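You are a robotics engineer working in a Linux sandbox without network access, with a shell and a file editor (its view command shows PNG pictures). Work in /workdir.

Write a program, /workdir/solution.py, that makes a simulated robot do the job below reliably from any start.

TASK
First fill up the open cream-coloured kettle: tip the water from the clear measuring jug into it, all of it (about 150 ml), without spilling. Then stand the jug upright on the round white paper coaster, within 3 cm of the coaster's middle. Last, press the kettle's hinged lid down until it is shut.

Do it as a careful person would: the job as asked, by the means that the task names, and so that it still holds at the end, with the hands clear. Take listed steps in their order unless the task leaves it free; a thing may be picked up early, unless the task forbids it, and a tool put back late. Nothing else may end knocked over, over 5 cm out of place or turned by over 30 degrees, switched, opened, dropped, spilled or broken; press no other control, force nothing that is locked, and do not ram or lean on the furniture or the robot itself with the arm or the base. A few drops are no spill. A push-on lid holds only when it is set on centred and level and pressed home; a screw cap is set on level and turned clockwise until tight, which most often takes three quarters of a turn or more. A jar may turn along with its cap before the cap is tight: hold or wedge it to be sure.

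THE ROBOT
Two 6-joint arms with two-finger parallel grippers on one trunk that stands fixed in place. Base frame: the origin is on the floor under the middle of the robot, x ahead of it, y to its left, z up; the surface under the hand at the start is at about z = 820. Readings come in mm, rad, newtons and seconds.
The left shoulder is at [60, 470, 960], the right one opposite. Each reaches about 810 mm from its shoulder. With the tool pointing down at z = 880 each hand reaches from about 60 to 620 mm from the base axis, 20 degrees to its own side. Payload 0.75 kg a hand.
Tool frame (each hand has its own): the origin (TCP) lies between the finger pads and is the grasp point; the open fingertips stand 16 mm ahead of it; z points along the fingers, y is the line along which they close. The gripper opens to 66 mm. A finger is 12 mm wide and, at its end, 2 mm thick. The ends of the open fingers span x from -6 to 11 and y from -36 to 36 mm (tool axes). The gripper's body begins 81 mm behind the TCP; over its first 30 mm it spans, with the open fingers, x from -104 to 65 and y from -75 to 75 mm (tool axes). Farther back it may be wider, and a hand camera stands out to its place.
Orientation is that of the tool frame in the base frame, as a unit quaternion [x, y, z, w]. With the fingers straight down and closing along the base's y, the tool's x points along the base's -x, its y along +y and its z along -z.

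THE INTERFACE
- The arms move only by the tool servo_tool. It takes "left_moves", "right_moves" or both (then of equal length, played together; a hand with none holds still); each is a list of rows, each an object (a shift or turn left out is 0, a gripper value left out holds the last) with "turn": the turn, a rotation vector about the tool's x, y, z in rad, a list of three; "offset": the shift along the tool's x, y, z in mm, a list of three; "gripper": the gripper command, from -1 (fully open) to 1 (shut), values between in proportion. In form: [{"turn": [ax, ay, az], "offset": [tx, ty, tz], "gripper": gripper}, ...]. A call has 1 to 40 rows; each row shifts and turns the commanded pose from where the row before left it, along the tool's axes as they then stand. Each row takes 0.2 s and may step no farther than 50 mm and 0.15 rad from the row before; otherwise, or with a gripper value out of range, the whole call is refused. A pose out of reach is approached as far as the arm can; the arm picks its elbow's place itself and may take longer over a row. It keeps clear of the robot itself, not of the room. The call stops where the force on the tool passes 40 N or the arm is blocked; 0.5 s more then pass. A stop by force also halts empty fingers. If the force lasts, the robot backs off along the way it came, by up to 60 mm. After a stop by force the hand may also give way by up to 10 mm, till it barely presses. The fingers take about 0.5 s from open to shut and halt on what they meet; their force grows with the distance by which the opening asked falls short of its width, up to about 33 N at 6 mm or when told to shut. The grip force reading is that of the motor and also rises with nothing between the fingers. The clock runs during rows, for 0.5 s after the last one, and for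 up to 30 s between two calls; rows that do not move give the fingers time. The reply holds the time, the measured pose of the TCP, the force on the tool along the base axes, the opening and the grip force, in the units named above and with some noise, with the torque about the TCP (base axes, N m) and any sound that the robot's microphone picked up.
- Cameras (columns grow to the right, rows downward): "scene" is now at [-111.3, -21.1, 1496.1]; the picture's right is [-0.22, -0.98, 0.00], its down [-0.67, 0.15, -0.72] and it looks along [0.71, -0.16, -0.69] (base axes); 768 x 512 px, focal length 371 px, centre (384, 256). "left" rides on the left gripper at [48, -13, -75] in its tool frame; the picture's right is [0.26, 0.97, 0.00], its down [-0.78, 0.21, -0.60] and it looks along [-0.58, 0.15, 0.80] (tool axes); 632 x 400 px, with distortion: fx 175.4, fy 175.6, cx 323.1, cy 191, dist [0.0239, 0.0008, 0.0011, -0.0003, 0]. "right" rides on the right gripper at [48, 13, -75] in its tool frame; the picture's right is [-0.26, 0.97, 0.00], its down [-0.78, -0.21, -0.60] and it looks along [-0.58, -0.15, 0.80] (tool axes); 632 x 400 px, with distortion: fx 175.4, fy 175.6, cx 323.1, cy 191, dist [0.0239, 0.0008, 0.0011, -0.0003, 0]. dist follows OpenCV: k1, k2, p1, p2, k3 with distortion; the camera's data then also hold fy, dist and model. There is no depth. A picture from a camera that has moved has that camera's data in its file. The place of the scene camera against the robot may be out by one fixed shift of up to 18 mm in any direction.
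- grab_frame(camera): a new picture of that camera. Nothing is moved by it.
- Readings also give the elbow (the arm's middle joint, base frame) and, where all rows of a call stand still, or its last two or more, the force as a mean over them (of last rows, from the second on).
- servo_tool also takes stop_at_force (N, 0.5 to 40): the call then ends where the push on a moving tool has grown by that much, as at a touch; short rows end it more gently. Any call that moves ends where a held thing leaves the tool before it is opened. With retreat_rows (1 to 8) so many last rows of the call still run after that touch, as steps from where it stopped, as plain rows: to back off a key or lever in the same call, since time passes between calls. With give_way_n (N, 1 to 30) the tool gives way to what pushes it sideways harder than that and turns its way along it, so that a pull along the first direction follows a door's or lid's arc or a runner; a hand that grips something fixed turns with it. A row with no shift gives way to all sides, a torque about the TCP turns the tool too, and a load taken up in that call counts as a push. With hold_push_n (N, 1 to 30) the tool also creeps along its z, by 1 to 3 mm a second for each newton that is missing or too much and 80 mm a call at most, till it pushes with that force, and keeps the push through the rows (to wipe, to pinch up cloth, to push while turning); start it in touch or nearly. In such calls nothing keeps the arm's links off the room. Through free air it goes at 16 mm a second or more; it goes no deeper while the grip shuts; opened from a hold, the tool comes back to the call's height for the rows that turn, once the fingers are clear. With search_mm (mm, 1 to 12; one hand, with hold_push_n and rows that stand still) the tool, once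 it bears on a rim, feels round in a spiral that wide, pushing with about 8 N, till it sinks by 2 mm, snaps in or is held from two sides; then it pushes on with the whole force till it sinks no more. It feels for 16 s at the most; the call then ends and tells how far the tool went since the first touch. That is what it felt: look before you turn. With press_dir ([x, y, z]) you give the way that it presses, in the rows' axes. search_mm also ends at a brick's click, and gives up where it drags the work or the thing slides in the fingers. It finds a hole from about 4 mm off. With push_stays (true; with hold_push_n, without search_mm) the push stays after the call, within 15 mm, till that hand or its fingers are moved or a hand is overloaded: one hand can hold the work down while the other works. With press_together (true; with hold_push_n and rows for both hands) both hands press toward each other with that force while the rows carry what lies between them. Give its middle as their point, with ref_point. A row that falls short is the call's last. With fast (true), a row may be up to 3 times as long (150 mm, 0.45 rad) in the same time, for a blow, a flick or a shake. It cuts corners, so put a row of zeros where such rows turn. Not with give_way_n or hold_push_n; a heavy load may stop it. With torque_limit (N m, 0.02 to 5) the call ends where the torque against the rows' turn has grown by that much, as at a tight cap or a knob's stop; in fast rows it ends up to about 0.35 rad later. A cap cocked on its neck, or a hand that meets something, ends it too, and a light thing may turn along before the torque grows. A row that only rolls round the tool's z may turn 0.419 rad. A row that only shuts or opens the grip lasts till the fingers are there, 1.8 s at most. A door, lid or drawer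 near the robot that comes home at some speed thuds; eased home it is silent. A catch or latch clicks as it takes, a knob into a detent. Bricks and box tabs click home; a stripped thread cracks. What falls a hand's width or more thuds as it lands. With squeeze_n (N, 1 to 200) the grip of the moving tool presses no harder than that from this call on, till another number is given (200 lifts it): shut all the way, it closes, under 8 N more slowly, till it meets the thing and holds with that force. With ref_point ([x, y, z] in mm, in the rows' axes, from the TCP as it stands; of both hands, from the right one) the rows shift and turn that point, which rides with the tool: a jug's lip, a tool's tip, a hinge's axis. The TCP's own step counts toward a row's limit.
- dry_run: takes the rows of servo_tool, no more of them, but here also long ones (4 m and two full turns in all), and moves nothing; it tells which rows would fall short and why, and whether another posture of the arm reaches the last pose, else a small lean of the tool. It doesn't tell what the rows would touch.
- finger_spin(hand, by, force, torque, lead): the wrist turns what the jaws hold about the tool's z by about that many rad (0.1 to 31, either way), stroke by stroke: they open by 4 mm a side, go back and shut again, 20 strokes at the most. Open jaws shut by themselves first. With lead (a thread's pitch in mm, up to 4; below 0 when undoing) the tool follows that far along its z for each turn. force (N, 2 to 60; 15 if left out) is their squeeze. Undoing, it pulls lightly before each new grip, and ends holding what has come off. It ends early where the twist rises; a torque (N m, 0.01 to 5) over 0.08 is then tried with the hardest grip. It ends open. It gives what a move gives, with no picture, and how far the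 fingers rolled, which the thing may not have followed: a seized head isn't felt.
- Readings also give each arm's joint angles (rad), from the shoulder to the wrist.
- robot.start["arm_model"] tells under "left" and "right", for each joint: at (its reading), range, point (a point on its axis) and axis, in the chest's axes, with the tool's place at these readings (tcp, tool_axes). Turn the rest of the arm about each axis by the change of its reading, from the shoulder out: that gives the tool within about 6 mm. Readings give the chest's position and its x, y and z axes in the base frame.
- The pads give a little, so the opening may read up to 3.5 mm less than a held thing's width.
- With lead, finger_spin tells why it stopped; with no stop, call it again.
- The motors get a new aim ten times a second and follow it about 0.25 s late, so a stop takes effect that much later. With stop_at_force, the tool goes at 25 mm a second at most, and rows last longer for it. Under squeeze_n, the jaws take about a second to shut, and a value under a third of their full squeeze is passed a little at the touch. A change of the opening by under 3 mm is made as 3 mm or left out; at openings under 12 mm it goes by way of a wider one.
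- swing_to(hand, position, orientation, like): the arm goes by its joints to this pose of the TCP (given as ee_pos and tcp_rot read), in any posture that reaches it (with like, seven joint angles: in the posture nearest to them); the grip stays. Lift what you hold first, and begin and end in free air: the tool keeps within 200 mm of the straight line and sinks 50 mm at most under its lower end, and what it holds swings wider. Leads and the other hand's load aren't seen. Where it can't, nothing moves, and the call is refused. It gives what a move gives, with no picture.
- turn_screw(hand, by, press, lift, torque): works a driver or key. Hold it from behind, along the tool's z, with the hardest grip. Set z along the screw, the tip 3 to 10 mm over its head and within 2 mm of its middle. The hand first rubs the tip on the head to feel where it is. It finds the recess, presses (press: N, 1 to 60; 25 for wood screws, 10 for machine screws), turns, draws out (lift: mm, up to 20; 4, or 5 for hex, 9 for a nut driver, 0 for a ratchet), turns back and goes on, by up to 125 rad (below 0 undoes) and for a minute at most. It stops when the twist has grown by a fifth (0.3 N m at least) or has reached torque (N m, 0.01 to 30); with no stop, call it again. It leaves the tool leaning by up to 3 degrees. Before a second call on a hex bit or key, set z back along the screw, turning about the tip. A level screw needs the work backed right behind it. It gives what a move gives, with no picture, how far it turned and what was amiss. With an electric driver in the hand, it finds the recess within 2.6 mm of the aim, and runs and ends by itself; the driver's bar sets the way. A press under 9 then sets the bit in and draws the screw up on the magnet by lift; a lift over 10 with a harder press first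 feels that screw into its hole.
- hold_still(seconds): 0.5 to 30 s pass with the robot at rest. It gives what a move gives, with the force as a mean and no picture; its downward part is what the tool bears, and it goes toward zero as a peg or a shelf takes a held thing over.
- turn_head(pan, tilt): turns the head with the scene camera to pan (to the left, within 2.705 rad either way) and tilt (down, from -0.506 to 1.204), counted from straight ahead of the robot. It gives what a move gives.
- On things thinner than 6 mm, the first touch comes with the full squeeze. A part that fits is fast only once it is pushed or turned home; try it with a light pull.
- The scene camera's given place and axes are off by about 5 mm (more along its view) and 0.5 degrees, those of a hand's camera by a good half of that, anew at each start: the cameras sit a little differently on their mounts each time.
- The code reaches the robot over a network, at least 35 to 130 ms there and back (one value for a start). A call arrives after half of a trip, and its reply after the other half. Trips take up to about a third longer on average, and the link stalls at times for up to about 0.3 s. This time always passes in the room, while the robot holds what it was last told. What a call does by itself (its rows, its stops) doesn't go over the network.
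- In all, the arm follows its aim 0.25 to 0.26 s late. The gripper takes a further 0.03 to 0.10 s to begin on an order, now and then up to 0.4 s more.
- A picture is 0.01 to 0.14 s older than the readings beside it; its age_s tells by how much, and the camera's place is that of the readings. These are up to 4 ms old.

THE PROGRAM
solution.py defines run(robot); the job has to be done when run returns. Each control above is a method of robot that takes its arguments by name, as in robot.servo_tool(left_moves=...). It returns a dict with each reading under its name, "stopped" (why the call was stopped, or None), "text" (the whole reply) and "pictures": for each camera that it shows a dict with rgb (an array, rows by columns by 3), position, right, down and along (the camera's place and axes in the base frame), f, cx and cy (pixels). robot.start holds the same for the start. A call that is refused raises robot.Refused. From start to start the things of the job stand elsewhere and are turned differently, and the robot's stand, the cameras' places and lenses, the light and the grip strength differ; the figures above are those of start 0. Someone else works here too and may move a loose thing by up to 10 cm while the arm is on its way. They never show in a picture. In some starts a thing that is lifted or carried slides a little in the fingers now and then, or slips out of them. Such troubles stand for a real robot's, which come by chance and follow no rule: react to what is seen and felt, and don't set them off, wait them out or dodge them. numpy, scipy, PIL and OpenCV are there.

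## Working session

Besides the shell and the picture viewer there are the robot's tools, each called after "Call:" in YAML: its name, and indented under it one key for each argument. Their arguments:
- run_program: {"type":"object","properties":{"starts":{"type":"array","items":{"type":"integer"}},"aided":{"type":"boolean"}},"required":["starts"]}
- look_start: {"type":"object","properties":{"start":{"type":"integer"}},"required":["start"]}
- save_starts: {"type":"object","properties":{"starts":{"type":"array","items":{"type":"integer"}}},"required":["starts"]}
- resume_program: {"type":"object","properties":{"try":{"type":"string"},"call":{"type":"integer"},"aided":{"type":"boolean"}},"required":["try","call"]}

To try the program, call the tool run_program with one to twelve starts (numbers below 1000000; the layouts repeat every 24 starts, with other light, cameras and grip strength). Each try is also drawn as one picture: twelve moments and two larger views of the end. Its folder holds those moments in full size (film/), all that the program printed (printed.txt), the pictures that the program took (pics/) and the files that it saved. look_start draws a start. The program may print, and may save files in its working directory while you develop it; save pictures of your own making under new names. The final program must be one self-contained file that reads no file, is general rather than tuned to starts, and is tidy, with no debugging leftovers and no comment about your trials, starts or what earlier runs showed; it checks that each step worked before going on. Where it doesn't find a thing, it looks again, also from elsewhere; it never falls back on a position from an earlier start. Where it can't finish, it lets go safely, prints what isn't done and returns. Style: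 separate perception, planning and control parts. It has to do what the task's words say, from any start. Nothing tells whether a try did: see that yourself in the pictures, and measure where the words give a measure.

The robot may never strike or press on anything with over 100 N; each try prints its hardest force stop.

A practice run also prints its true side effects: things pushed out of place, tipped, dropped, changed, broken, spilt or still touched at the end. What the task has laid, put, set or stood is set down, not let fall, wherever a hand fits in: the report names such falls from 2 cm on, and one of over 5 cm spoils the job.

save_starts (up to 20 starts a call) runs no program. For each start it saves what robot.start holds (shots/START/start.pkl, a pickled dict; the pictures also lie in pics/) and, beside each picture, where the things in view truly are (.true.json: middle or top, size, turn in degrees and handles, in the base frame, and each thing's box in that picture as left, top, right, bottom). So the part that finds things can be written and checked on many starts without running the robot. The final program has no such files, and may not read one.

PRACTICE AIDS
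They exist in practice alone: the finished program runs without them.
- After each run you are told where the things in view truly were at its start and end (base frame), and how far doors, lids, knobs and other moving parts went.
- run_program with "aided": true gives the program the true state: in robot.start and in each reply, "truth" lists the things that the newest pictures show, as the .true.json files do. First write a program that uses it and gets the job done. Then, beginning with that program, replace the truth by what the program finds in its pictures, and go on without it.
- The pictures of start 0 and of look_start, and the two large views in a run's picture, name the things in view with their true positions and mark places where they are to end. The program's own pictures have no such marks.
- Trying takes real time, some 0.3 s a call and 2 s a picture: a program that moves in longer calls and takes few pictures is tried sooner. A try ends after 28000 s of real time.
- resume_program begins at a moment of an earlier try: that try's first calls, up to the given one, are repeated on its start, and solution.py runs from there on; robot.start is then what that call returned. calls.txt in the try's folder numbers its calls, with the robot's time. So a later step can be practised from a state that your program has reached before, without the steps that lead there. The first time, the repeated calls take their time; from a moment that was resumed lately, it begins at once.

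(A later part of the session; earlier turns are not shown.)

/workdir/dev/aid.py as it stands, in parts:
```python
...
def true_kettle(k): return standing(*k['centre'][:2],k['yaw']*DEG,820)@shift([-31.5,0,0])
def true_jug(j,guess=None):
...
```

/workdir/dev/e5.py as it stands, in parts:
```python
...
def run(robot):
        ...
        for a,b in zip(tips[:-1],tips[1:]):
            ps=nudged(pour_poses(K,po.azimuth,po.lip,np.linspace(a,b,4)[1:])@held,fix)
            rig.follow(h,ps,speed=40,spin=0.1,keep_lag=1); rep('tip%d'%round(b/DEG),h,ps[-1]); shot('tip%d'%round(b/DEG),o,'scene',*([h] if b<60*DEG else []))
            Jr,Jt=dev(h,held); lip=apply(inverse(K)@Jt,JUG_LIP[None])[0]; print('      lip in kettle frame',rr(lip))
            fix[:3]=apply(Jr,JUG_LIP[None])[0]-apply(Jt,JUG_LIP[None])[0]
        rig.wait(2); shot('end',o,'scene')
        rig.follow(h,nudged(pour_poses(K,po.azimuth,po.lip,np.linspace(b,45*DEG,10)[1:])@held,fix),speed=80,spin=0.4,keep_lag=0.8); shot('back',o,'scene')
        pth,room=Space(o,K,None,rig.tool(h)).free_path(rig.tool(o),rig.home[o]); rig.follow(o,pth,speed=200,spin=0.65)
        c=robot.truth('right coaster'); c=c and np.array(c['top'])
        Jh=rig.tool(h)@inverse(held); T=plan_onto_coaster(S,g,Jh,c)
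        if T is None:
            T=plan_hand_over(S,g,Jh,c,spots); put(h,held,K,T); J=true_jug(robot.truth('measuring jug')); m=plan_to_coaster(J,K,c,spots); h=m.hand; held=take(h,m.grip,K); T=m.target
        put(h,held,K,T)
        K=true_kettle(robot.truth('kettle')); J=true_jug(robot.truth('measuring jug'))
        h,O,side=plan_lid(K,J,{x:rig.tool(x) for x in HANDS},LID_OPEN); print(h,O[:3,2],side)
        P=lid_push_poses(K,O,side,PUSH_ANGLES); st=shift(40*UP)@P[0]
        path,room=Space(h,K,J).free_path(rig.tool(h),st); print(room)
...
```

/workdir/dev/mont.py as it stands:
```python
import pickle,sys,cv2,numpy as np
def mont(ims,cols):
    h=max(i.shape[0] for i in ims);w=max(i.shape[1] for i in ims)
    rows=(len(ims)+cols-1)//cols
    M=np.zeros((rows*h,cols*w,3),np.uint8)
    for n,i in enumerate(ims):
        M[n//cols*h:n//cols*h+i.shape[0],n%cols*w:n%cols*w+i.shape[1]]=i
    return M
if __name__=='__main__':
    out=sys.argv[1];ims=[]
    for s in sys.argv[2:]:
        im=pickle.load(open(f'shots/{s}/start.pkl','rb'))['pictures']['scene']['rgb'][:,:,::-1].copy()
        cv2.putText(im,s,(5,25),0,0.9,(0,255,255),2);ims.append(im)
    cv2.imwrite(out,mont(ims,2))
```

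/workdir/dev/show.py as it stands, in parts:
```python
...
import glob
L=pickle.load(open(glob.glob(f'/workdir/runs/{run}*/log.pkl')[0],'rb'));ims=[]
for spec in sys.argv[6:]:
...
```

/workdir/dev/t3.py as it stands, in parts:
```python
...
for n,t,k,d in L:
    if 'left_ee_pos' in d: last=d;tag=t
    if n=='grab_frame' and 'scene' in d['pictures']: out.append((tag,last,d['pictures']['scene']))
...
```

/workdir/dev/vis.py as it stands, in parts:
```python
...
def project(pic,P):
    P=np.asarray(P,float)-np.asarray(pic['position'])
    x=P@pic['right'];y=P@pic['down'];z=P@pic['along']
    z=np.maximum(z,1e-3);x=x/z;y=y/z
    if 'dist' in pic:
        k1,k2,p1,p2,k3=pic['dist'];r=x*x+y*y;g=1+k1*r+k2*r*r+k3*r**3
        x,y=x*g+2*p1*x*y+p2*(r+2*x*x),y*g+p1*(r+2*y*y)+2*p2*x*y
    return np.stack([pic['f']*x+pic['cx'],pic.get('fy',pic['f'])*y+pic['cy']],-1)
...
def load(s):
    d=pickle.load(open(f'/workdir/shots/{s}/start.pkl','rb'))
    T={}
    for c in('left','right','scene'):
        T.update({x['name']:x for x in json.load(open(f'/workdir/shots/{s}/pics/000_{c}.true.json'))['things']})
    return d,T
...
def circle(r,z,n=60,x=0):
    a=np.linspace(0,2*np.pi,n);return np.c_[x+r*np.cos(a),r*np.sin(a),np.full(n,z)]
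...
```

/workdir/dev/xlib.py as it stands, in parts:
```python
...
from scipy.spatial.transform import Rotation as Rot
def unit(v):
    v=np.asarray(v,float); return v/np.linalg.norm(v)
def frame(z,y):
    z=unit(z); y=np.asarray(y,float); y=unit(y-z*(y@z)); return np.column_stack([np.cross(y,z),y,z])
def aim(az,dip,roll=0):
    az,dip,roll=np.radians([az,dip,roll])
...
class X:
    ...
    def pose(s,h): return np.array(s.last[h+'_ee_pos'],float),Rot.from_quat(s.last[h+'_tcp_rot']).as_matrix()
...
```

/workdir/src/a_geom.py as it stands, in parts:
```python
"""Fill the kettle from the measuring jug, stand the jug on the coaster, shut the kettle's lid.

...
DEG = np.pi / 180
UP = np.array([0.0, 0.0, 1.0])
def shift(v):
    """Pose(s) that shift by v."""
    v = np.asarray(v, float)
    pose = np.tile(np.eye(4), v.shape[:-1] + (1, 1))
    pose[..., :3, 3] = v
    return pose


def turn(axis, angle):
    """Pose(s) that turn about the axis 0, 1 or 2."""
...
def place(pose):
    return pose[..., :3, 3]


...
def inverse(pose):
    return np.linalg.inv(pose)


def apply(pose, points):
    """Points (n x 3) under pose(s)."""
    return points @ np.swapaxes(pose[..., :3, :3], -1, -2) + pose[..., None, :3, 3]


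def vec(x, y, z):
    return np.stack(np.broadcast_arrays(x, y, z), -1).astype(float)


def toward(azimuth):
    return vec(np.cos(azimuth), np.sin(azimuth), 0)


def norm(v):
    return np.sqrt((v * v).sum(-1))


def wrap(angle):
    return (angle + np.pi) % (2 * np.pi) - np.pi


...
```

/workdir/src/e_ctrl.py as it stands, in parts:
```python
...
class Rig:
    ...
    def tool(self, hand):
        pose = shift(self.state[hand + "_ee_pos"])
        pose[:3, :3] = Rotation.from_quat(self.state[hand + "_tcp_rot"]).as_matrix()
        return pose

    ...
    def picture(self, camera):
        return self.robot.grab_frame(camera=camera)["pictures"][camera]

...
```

View /workdir/dev/m1.png

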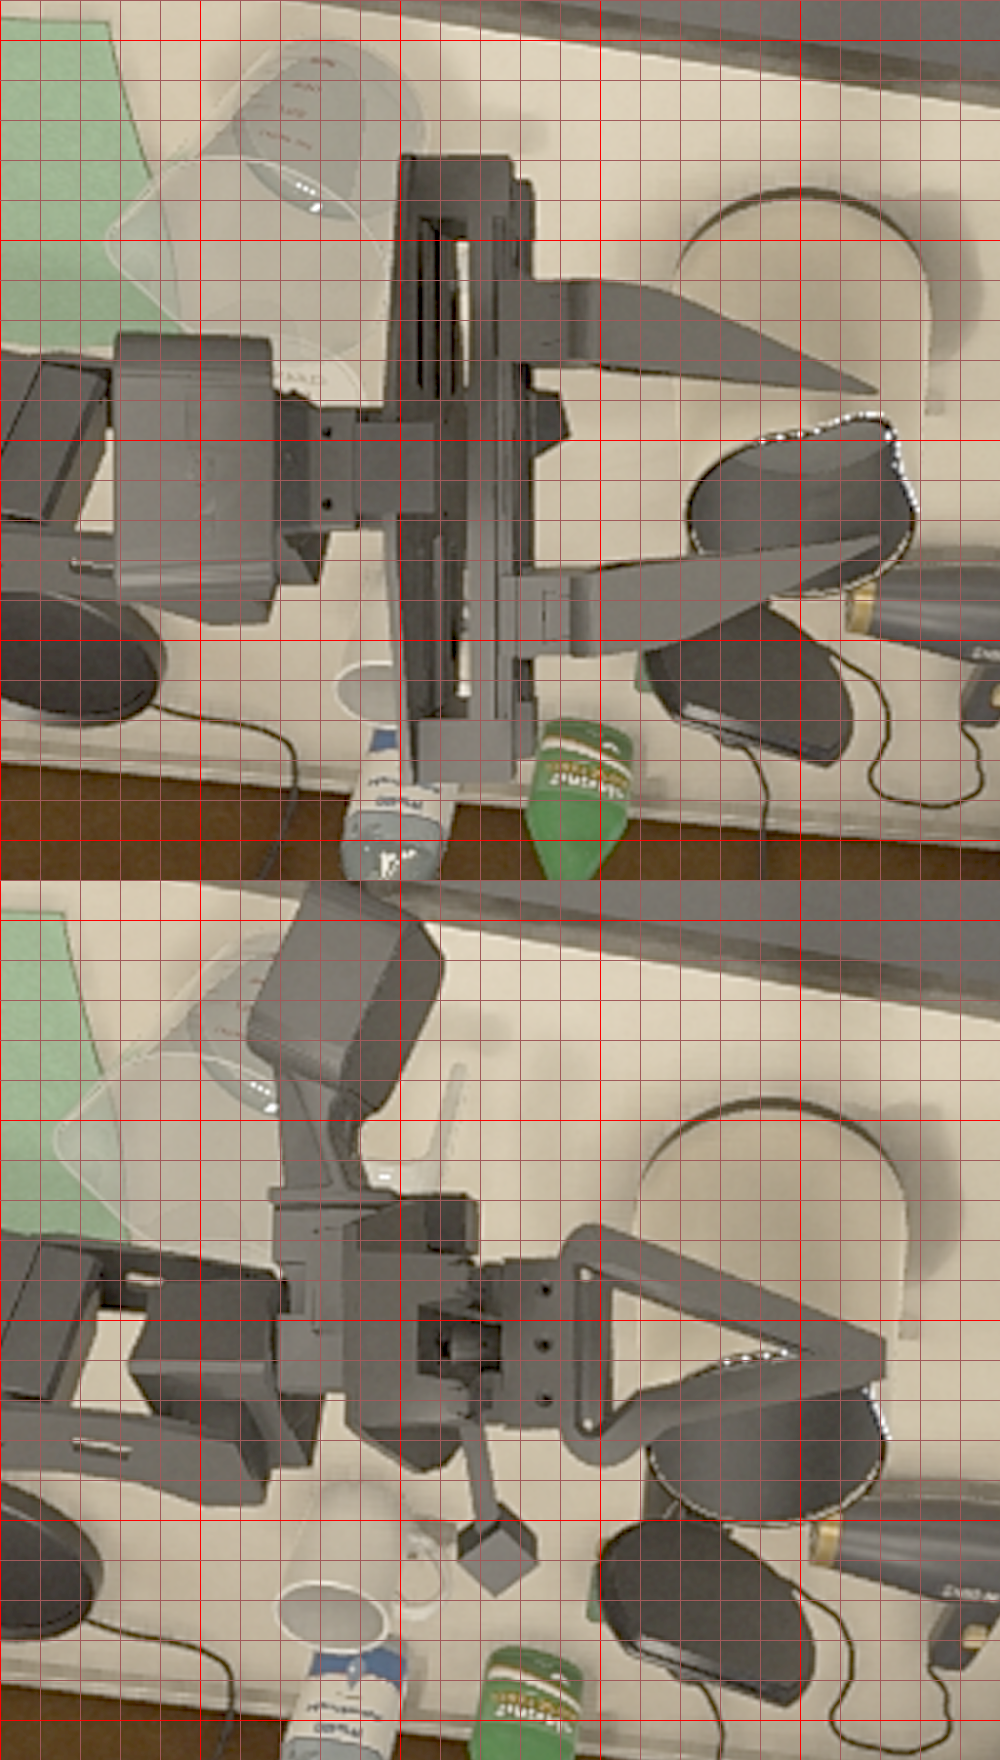

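```bash
cd /workdir/dev && python3 - <<'E'
from vis import *
def crop(r,i,cam,x0,y0,x1,y1,Z):
    L=pickle.load(open(f'/workdir/runs/{r}/log.pkl','rb'))
    im=L[i][3]['pictures'][cam]['rgb'][y0:y1,x0:x1,::-1]
    im=cv2.resize(im,None,fx=Z,fy=Z,interpolation=cv2.INTER_CUBIC);return (255*(im/255.)**0.7).astype(np.uint8)
ims=[crop('007_start12',45,'left',140,0,380,170,3)[::-1,::-1],crop('007_start14',43,'right',220,0,460,170,3)[::-1,::-1],crop('007_start4',19,'left',190,0,430,170,3)[::-1,::-1],crop('007_start14',2,'left',240,230,480,400,3)[::-1,::-1]]
for s in (14,19,16,21):
    d,T=load(s);p=d['pictures']['scene'];c=project(p,np.array(T['kettle']['centre'])+[0,0,60])
    im=cv2.getRectSubPix(np.ascontiguousarray(p['rgb'][:,:,::-1]),(180,160),tuple(map(float,c)));im=cv2.resize(im,None,fx=4,fy=3.2,interpolation=cv2.INTER_CUBIC);ims.append((255*(im/255.)**0.7).astype(np.uint8))
cv2.imwrite('m1.png',mont(ims,2))
E
```

```text
(no output)
```

View /workdir/dev/m1.png

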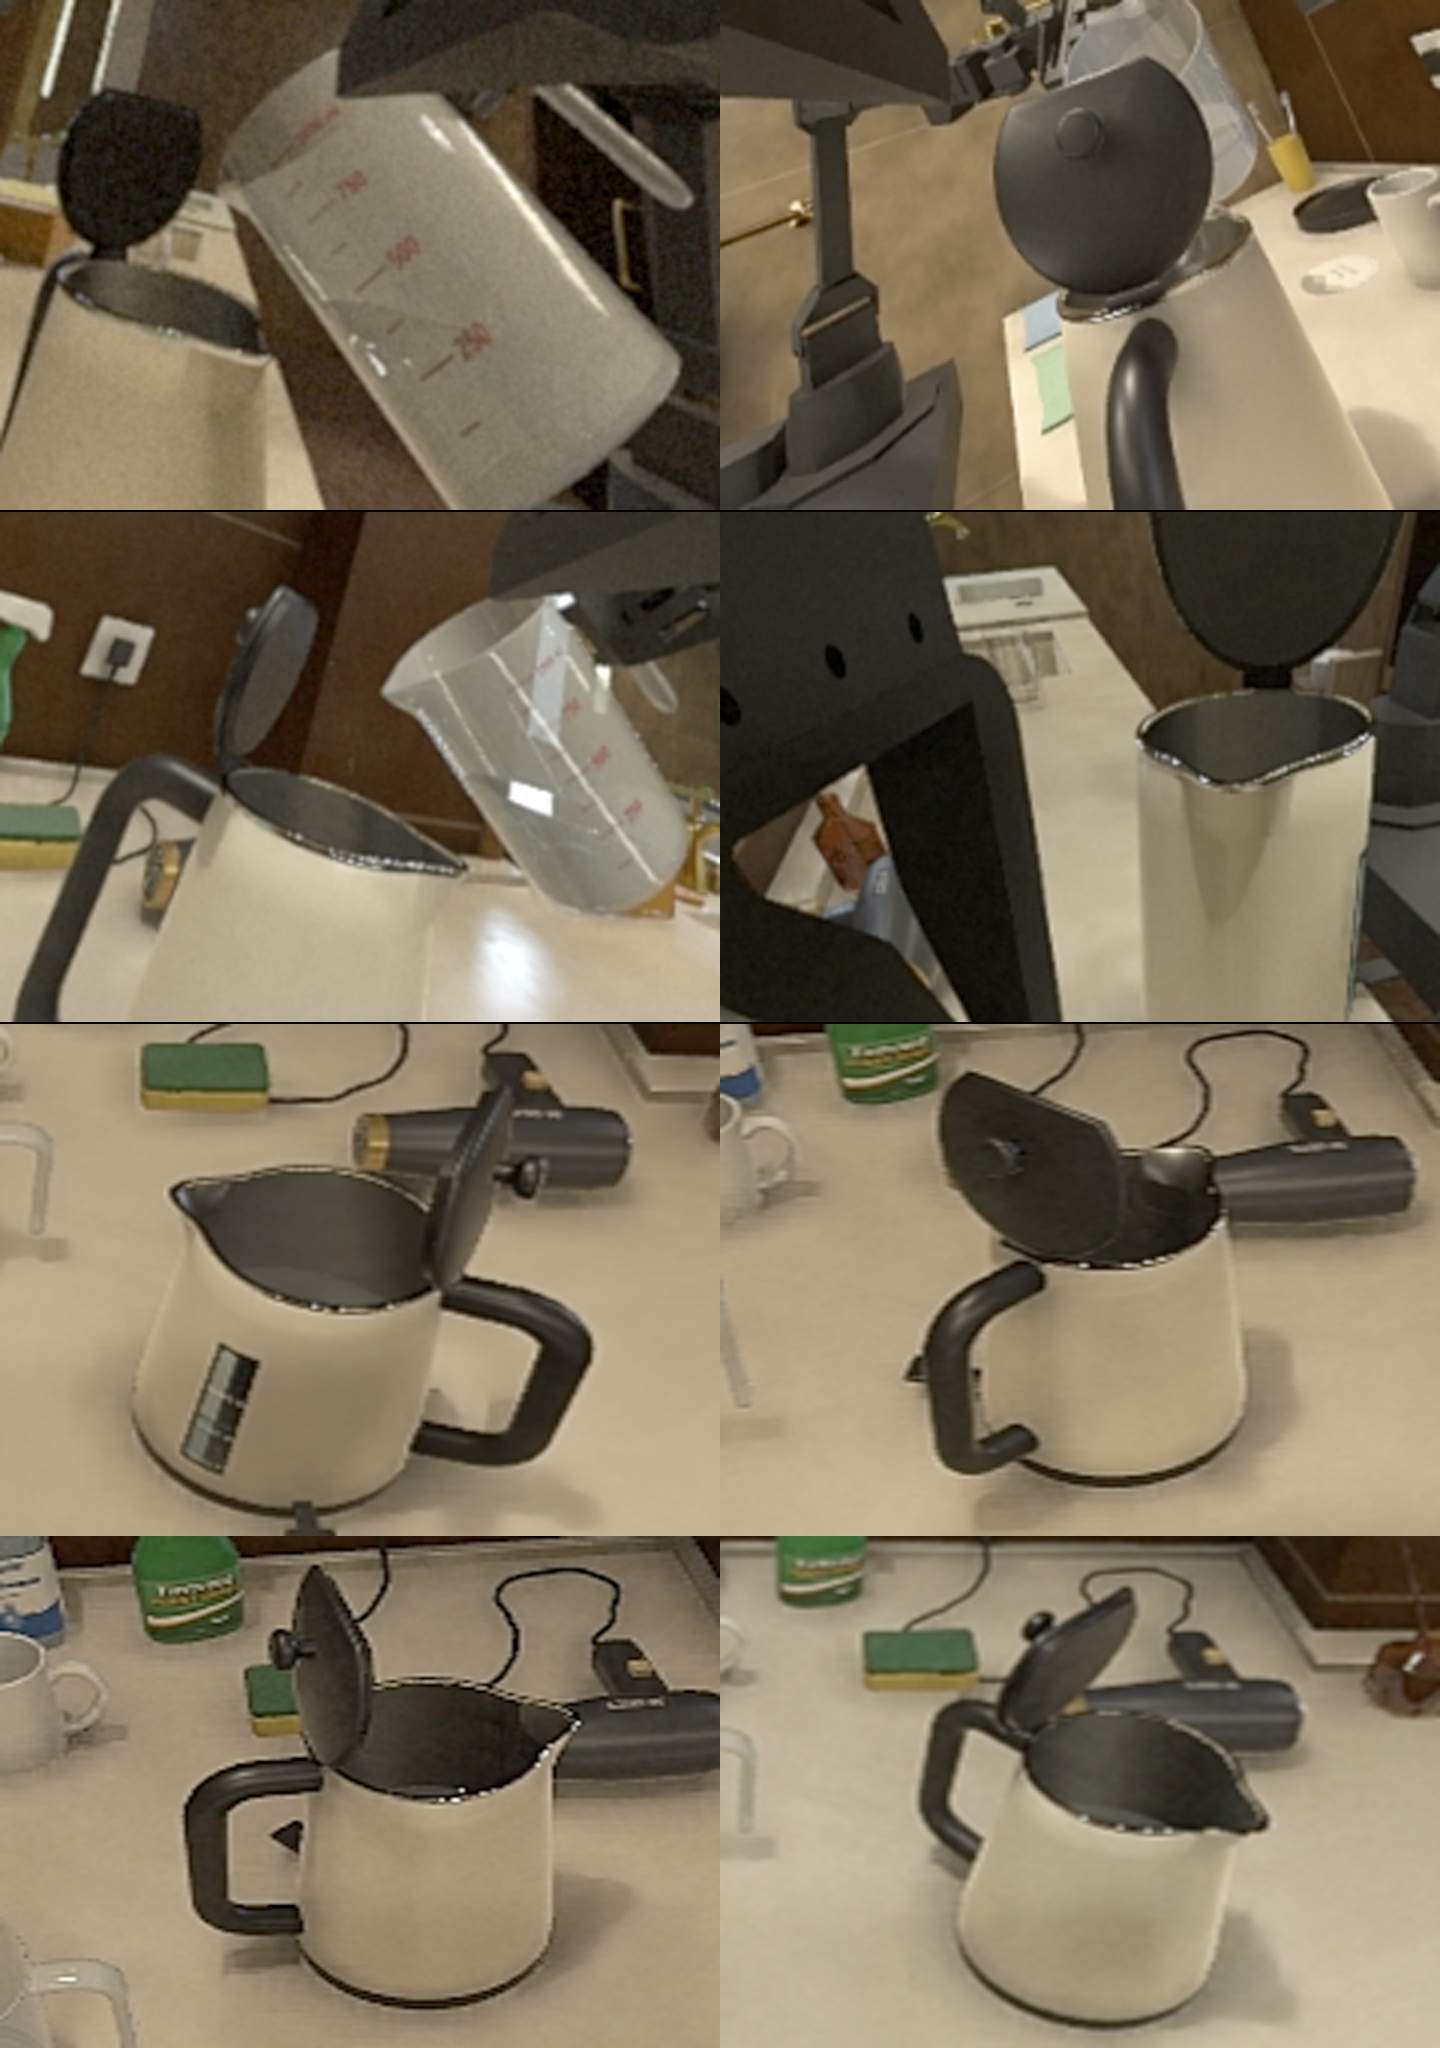

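```bash
cd /workdir && cat > src/b_shapes.py <<'E'


# ======================================================================================
# Shapes of the things
# ======================================================================================

COUNTER = 820.0

# A tapered wall, drawn out to a spout that points along x; spout_width is an angle.
Wall = namedtuple("Wall", "foot top height spout spout_width spout_start")
# A bar bent through corners (x, z); its section is an ellipse with these half axes.
Bar = namedtuple("Bar", "corners bend thick wide")

# Jug: origin in the middle of its foot, x toward the spout.
JUG = Wall(49.0, 59.5, 145.0, 15.0, 0.35, 105.0)
JUG_HANDLE = Bar(((-57.0, 130.0), (-93.0, 130.0), (-93.0, 38.0)), 14.0, 4.5, 8.0)
JUG_LIP = np.array([JUG.top + JUG.spout, 0.0, JUG.height])
HANDLE_X = JUG_HANDLE.corners[1][0]

# Kettle: origin in the middle of its foot, x toward the spout.
KETTLE = Wall(78.0, 60.0, 196.0, 20.0, 0.35, 140.0)
KETTLE_HANDLE = Bar(((-62.0, 178.0), (-126.0, 178.0), (-130.0, 48.0), (-75.0, 42.0)), 25.0, 10.0, 13.0)
KETTLE_MOUTH, KETTLE_BAND = 56.0, 10.0
HINGE = np.array([-61.5, 0.0, 199.0])
LID_OPEN, LID_LENGTH, LID_RADIUS, LID_THICK, KNOB = 82 * DEG, 108.0, 58.0, 5.0, 74.0

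COASTER_RADIUS = 48.0


def wall_points(wall, angle, z):
    rise = np.clip((z - wall.spout_start) / (wall.height - wall.spout_start), 0, 1)
    radius = (wall.foot + (wall.top - wall.foot) * z / wall.height
              + wall.spout * rise ** 2 * np.exp(-(wrap(angle) / wall.spout_width) ** 2))
    return vec(radius * np.cos(angle), radius * np.sin(angle), z)


def bar_points(bar, step=5.0):
    """Rings of points round a bar, one every step along it."""
    corners = np.insert(np.array(bar.corners), 1, 0, axis=1)
    t = np.linspace(0, 1, 7)[:, None]
    line = [corners[:1]]
    for before, corner, after in zip(corners, corners[1:], corners[2:]):
        line.append(corner + bar.bend * ((1 - t) ** 2 * unit(before - corner) + t ** 2 * unit(after - corner)))
    line = np.concatenate(line + [corners[-1:]])
    length = np.r_[0, np.cumsum(norm(np.diff(line, axis=0)))]
    line = np.stack([np.interp(np.linspace(0, length[-1], int(length[-1] / step)), length, c) for c in line.T], -1)
    across = np.cross(unit(np.gradient(line, axis=0)), [0, 1, 0])[:, None]
    angle = np.arange(20)[:, None] * np.pi / 10
    return line[:, None] + bar.thick * np.cos(angle) * across + bar.wide * np.sin(angle) * np.array([0, 1, 0])


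def lid_frame(opening):
    """The lid in the kettle's frame: origin on the hinge, x toward its free edge, z out of its top."""
    return shift(HINGE) @ turn(1, -opening)


def from_segment(points, a, b):
    a, b = np.asarray(a, float), np.asarray(b, float)
    along = np.clip((points - a) @ (b - a) / ((b - a) @ (b - a)), 0, 1)
    return norm(points - a - along[..., None] * (b - a))


def from_prism(across, along):
    """Distance from a solid, given the signed distances from its side and from its ends."""
    return np.hypot(np.maximum(across, 0), np.maximum(along, 0)) + np.minimum(np.maximum(across, along), 0)


def from_wall(points, wall):
    z = points[..., 2]
    radius = wall.foot + (wall.top - wall.foot) * np.clip(z / wall.height, 0, 1)
    return from_prism(np.hypot(points[..., 0], points[..., 1]) - radius, z - wall.height)


def from_bar(points, bar):
    corners = np.insert(np.array(bar.corners), 1, 0, axis=1)
    return np.minimum.reduce([from_segment(points, a, b) for a, b in zip(corners, corners[1:])]) - bar.wide


def from_lid(points, opening=LID_OPEN):
    p = apply(inverse(lid_frame(opening)), points)
    outline = np.maximum(np.hypot(p[..., 0] + HINGE[0], p[..., 1]) - LID_RADIUS, p[..., 0] - LID_LENGTH)
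    return np.minimum(from_prism(outline, np.abs(p[..., 2] - 2) - LID_THICK), norm(p - [KNOB, 0, 18]) - 13)


def from_kettle_body(points):
    spout = from_segment(points, (52, 0, 184), (70, 0, 187)) - 9
    switch = from_segment(points, (-40, 68, 22), (-60, 104, 22)) - 16
    return np.minimum.reduce([from_wall(points, KETTLE), from_bar(points, KETTLE_HANDLE), spout, switch])


def from_jug(points):
    spout = from_segment(points, (50, 0, 120), (66, 0, 138)) - 10
    return np.minimum.reduce([from_wall(points, JUG), from_bar(points, JUG_HANDLE), spout])
E
python3 - <<'E'
s=open('/workdir/src/a_geom.py').read()
s=s.replace('''def wrap(angle):''','''def unit(v):
    return v / (norm(v)[..., None] + 1e-9)


def wrap(angle):''')
open('/workdir/src/a_geom.py','w').write(s)
E
cat > src/c_see.py <<'E'


# ======================================================================================
# Perception: pictures, and outlines matched to their edges
# ======================================================================================

class View:
    """A picture with its camera, and maps of its edges."""

    def __init__(self, picture):
        self.pose = np.eye(4)
        self.pose[:3] = np.transpose([picture[key] for key in ("right", "down", "along", "position")])
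        self.focal = picture["f"], picture.get("fy", picture["f"])
        self.centre = picture["cx"] - 0.5, picture["cy"] - 0.5
        self.dist = picture.get("dist")
        red, green, blue = np.moveaxis(cv2.GaussianBlur(picture["rgb"].astype(np.float32), (0, 0), 0.7), -1, 0)
        level = (red + green + blue) / 3 + 20
        self.tones = {"dark": -np.log(level),
                      "cool": cv2.GaussianBlur((2 * blue - red - green) / level, (0, 0), 0.7),
                      "green": cv2.GaussianBlur((green - red) / level, (0, 0), 0.7)}
        self.clear = np.ones(level.shape, np.uint8)
        self.maps = {}

    def pixels(self, points, pose=np.eye(4)):
        """Columns and rows at which the points of a thing at this pose, or at these poses, show."""
        relative = (inverse(self.pose) @ pose).astype(np.float32)
        x, y, z = np.moveaxis(relative[..., :3, :3] @ points.T.astype(np.float32) + relative[..., :3, 3:], -2, 0)
        z = np.maximum(z, 0.3 * np.maximum(np.abs(x), np.abs(y)) + 1e-3)
        x, y = x / z, y / z
        if self.dist is not None:
            k1, k2, p1, p2, k3 = map(float, self.dist)
            r = np.minimum(x * x + y * y, 6)
            grow = 1 + r * (k1 + r * (k2 + r * k3)) + 2 * (p1 * y + p2 * x)
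            x, y = x * grow + p2 * r, y * grow + p1 * r
        return self.focal[0] * x + self.centre[0], self.focal[1] * y + self.centre[1]

    def sample(self, image, points, pose=np.eye(4)):
        return read(image, *self.pixels(points, pose))

    def hide(self, corners):
        """Mark the part of the picture that a convex body with these corners covers."""
        hull = cv2.convexHull(np.transpose(self.pixels(corners)).astype(np.int32))
        cv2.fillConvexPoly(self.clear, hull, 0)
        cv2.polylines(self.clear, [hull], True, 0, 9)

    def edges(self, tone, blur):
        """Four channels: the doubled direction of any edge, and the direction in which the tone grows."""
        if (tone, blur) not in self.maps:
            self.maps[tone, blur] = (cv2.GaussianBlur(self.edges(tone, 0), (0, 0), blur) * (1 + blur * blur) ** 0.5
                                     if blur else self.sharp_edges(tone))
        return self.maps[tone, blur]

    def sharp_edges(self, tone):
        slopes = {name: (cv2.Scharr(image, -1, 1, 0) + 1j * cv2.Scharr(image, -1, 0, 1)) / (32 * FAINT_EDGE[name])
                  for name, image in self.tones.items()}

        def strength_nearby(energy):
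            return 1 + (energy + cv2.dilate(energy, np.ones((3, 3)))) / 2

        any_edge = sum(s * s for s in slopes.values()) / strength_nearby(sum(np.abs(s) ** 2 for s in slopes.values()))
        growth = slopes[tone] * np.abs(slopes[tone]) / strength_nearby(np.abs(slopes[tone]) ** 2)
        maps = np.stack([any_edge.real, any_edge.imag, growth.real, growth.imag], -1)
        return (maps * self.clear[..., None]).astype(np.float32)


FAINT_EDGE = {"dark": 0.02, "cool": 0.02, "green": 0.02}       # change of a tone per pixel


def read(image, columns, rows):
    """An image's values between its pixels; 0 outside."""
    flat = [np.asarray(a, np.float32).reshape(-1, a.shape[-1]) for a in (columns, rows)]
    return cv2.remap(image, *flat, cv2.INTER_LINEAR).reshape(columns.shape + image.shape[2:])


# Short strokes of an outline: their ends, a point on their inner side, and how much each counts
# as an edge of any kind and as one toward whose inner side the thing's tone grows.
Strokes = namedtuple("Strokes", "start end inner weights")


def strokes(line, inner, plain, toned, keep=True):
    count = len(line) - 1
    weights = np.stack([np.broadcast_to(w, count) for w in (plain, toned)], -1)
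    keep = np.broadcast_to(keep, count)
    return Strokes(line[:-1][keep], line[1:][keep], np.broadcast_to(inner, line.shape)[1:][keep], weights[keep])


def gather(parts):
    return Strokes(*(np.concatenate(field) for field in zip(*parts)))


def silhouette(rings, eye, plain, toned):
    """Strokes where the lines of sight graze a surface that is given as rings of points."""
    normals = np.cross(np.roll(rings, -1, 1) - np.roll(rings, 1, 1), np.gradient(rings, axis=0))
    facing = (unit(normals) * (eye - rings)).sum(-1)
    following = np.roll(facing, -1, 1)
    index, parts = np.arange(len(rings)), []
    for sign in (1, -1):
        crossing = (sign * facing > 0) & (sign * following <= 0)
        at = crossing.argmax(1)
        share = (facing / (facing - following + 1e-9))[index, at, None]
        line = (1 - share) * rings[index, at] + share * np.roll(rings, -1, 1)[index, at]
        found = crossing.any(1)
        keep = found[1:] & found[:-1] & (norm(np.diff(line, axis=0)) < 25)
        parts.append(strokes(line, rings.mean(1), plain, toned, keep))
    return gather(parts)


ROUND = np.linspace(-np.pi, np.pi, 61)


def wall_rings(wall, low):
    return wall_points(wall, ROUND[None, :-1], np.linspace(low, wall.height, 22)[:, None])


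def faces_eye(wall, z, eye):
    """For each stroke round a wall at this height, whether the wall's outside faces the eye."""
    angle = ROUND[1:] - np.pi / 60
    normals = toward(angle) - (wall.top - wall.foot) / wall.height * UP
    return (normals * (eye - wall_points(wall, angle, z))).sum(-1) > 0


def jug_outline(eye):
    """The jug is milky, so that it looks cooler than the warm room behind it; its far edges show through."""
    parts = [silhouette(wall_rings(JUG, 5), eye, 0.5, 0.5), silhouette(bar_points(JUG_HANDLE), eye, 0.5, 0.5)]
    for z, end_faces_eye, inside_weight in ((1.0, eye[2] < 0, 0.1), (JUG.height, eye[2] > JUG.height, 0.5)):
        outermost = faces_eye(JUG, z, eye) != end_faces_eye
        parts.append(strokes(wall_points(JUG, ROUND, z), z * UP, np.where(outermost, 0.5, inside_weight), 0.5 * outermost))
    return gather(parts)


def lid_edge(opening, z):
    x, y = -HINGE[0] + LID_RADIUS * np.cos(ROUND), LID_RADIUS * np.sin(ROUND)
    return apply(lid_frame(opening), vec(np.minimum(x, LID_LENGTH), y, z))


def kettle_outline(eye, opening=LID_OPEN):
    """The kettle's mouth, handle, lid and the band round its foot are dark."""
    near = faces_eye(KETTLE, 0, eye)
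    parts = [silhouette(wall_rings(KETTLE, 15), eye, 0.5, 0), silhouette(bar_points(KETTLE_HANDLE), eye, 0.2, 0.8),
             strokes(wall_points(KETTLE, ROUND, 0) * 0.97, 30 * UP, 0.1, 0.9, near),
             strokes(wall_points(KETTLE, ROUND, KETTLE_BAND), wall_points(KETTLE, ROUND, -20), 0.1, 0.9, near)]
    rim, seen_from_above = wall_points(KETTLE, ROUND, KETTLE.height), eye[2] > KETTLE.height + 10
    parts.append(strokes(rim, KETTLE.height * UP, 0.3, 0.7 * seen_from_above))
    if opening is not None:
        top, underside = lid_edge(opening, LID_THICK), lid_edge(opening, -2)
        middle, normal = top.mean(0), lid_frame(opening)[:3, 2]
        top_outermost = (((top[1:] - middle) * (eye - top[1:])).sum(-1) > 0) != (normal @ (eye - middle) > 0)
        parts += [strokes(top, middle - 4 * normal, 0.2, 0.6, top_outermost),
                  strokes(underside, middle - 4 * normal, 0.2, 0.6, ~top_outermost)]
    return gather(parts)


def coaster_outline(eye):
    """The coaster is white, which is cooler than the cream counter."""
    return strokes(COASTER_RADIUS * toward(ROUND), np.zeros(3), 0.4, 0.6)


def from_kettle(kettle, opening=LID_OPEN):
    def distance(points):
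        local = apply(inverse(kettle), points)
        return np.minimum(from_kettle_body(local), np.inf if opening is None else from_lid(local, opening))
    return distance


def in_sight(view, points, solids):
    """Which points show in the picture; solids are functions that give the distance from opaque things."""
    shown = view.sample(view.clear, points) > 0
    to_eye = place(view.pose) - points
    steps = np.minimum(np.cumsum(np.linspace(5, 20, 36)), norm(to_eye)[:, None])
    rays = points[:, None] + steps[..., None] * unit(to_eye)[:, None]
    for distance in solids:
        shown &= distance(rays).min(-1) > -2
    return shown


class Match:
    """Tells how well the outline of a thing near a given pose lies on the edges of a picture."""

    def __init__(self, view, pose, outline, tone, solids=()):
        every = outline(place(inverse(pose) @ view.pose))
        shown = in_sight(view, apply(pose, (every.start + every.end) / 2), solids)
        start, end, inner = (np.dot([1, 1j], view.pixels(p, pose)) for p in every[:3])
        length = np.abs(end - start)
        inward = 1j * (end - start) / (length + 1e-6)
        inward *= np.sign(((inner - start) / inward).real)
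        plain, toned = every.weights.T * length
        shown[0] |= not shown.any()
        self.view, self.tone, self.points = view, tone, ((every.start + every.end) / 2)[shown]
        self.pattern = np.stack([plain * (inward ** 2).real, plain * (inward ** 2).imag,
                                 toned * inward.real, toned * inward.imag], -1)[shown].astype(np.float32)
        self.length = (plain + toned)[shown].sum() + 1e-6
        self.share = self.length / (plain + toned).sum()

    def pixels(self, poses, blur=0):
        """The length of outline that lies on edges, for each pose."""
        values = self.view.sample(self.view.edges(self.tone, blur), self.points, poses)
        return values.reshape(values.shape[:-2] + (-1,)) @ self.pattern.ravel()

    def quality(self, poses, blur=0):
        return self.pixels(poses, blur) / self.length


def best_change(worth, spread, blurs, stiffness=6.0, size=120):
    """Differential evolution, from blurred to sharp edges, for the change that has most worth(changes, blur).

    A change as large as spread has to gain stiffness pixels of matched outline."""
    rng = np.random.default_rng(0)
    spread = np.asarray(spread, float)
    crowd = rng.normal(size=(12 * size, len(spread))) * rng.uniform(0.3, 1.3, (12 * size, 1))
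    crowd[0] = 0

    def value(changes, blur):
        return worth(changes * spread, blur) - stiffness * (changes ** 2).sum(1)

    for blur in blurs:
        values = value(crowd, blur)
        best = np.argsort(-values)[:size]
        crowd, values = crowd[best], values[best]
        for _ in range(3 * len(spread)):
            leaders = crowd[np.argsort(-values)[rng.integers(size // 4, size=size)]]
            one, another = crowd[rng.integers(size, size=(2, size))]
            trial = (crowd + rng.uniform(0, 0.8, (size, 1)) * (leaders - crowd) + rng.uniform(0.2, 0.8, (size, 1)) * (one - another)
                     + 0.01 * blur * rng.normal(size=crowd.shape))
            tried = value(trial, blur)
            better = tried > values
            crowd[better], values[better] = trial[better], tried[better]
    return crowd[values.argmax()] * spread
E
cat > dev/ld.py <<'E'
import sys,glob,time;sys.path.insert(0,'/workdir/dev')
exec(''.join(open(f).read() for f in sorted(glob.glob('/workdir/src/[a-c]_*.py'))))
try: exec(''.join(open(f).read() for f in sorted(glob.glob('/workdir/src/[d-y]_*.py'))))
except Exception as e: print('LATER PARTS',repr(e))
exec(open('/workdir/dev/aid.py').read())
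import vis,pickle,json
def layout(s):
    T={}
    for k in (s%24,s%24+24):
        if k<40: T.update(vis.load(k)[1])
    J=true_jug(T['measuring jug']);K=true_kettle(T['kettle'])
    c=T.get('right coaster',{}).get('top',[600,250,820])
    return J,K,np.array(c),T
def draw(view,pic,items,R=None,Z=3,label=''):
    im=(255*(pic['rgb'][:,:,::-1]/255.)**0.75).astype(np.uint8)
    pts=[np.transpose(view.pixels(m.points,p)) for m,p in items]
    if R:
        c=np.concatenate(pts);c=np.round((c.min(0)+c.max(0))/2)-R
        im=cv2.warpAffine(im,np.array([[Z,0,-c[0]*Z],[0,Z,-c[1]*Z]],float),(int(2*R*Z),int(2*R*Z)),flags=cv2.INTER_CUBIC)
    else:
        c=np.zeros(2);im=cv2.warpAffine(im,np.array([[Z,0,0],[0,Z,0]],float),(int(im.shape[1]*Z),int(im.shape[0]*Z)),flags=cv2.INTER_CUBIC)
    for P in pts:
        for u in np.clip((P-c)*Z,-9999,9999): cv2.circle(im,(int(u[0]*8),int(u[1]*8)),8,(0,0,255),-1,cv2.LINE_AA,3)
    cv2.putText(im,label,(4,16),0,0.5,(0,255,255),1)
    return im
def frames(run):
    """(index, tag, camera, picture, truth dict, latest readings)"""
    L=pickle.load(open(glob.glob(f'/workdir/runs/{run}*/log.pkl')[0],'rb'));T={}
    for i,(n,t,k,d) in enumerate(L):
        if 'left_ee_pos' in d: st=d
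        T=dict(T);T.update({x['name']:x for x in d.get('truth') or []})
        for c,p in (d.get('pictures') or {}).items(): yield i,t,c,p,T,st
def tool_of(st,h):
    T=shift(st[h+'_ee_pos']);T[:3,:3]=Rotation.from_quat(st[h+'_tcp_rot']).as_matrix();return T
E
sed -i "s#def true_kettle(k): .*#def true_kettle(k): return standing(*k['centre'][:2],k['yaw']*DEG+np.pi,820)@shift([31.5,0,0])#" dev/aid.py
cat > dev/p1.py <<'E'
from ld import *
ims=[];t=time.time()
for s in (14,19,16,21,0,5):
    d,T=vis.load(s);p=d['pictures']['scene'];v=View(p);J,K,c,T=layout(s)
    mk=Match(v,K,kettle_outline,'dark',[from_kettle(K)]);mj=Match(v,J,jug_outline,'cool')
    ch=best_change(lambda c,b:mk.pixels(shift(c)@K,b)+mj.pixels(shift(c)@J,b),[12,12,12],(4,2,1,0.5))
    print(s,ch.round(1),mk.quality(shift(ch)@K),mj.quality(shift(ch)@J),time.time()-t)
    ims+=[draw(v,p,[(mk,shift(ch)@K)],R=85,Z=3),draw(v,p,[(mj,shift(ch)@J)],R=64,Z=4)]
cv2.imwrite('m1.png',vis.mont(ims,3))
E
cd dev && python3 p1.py
```

```text
LATER PARTS NameError("name 'JUG_HEIGHT' is not defined")
14 [-11.3  -6.3   0.8] 0.439742826366152 0.3866749643453011 0.18125486373901367
19 [-7.1  6.2 11.2] 0.40329071471831707 0.46353114762807546 0.3805093765258789
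16 [-3.2 -6.9  5.3] 0.4567912999157486 0.471515122586383 0.5535929203033447
21 [8.4 1.2 0.5] 0.4361622312852234 0.33902099287700455 0.7179989814758301
0 [-7.2  6.4 10.5] 0.39981866683278217 0.46035112007954376 0.8926742076873779
5 [16.9 -4.2  8. ] 0.4384426941943989 0.43991368229253297 1.0854392051696777
```

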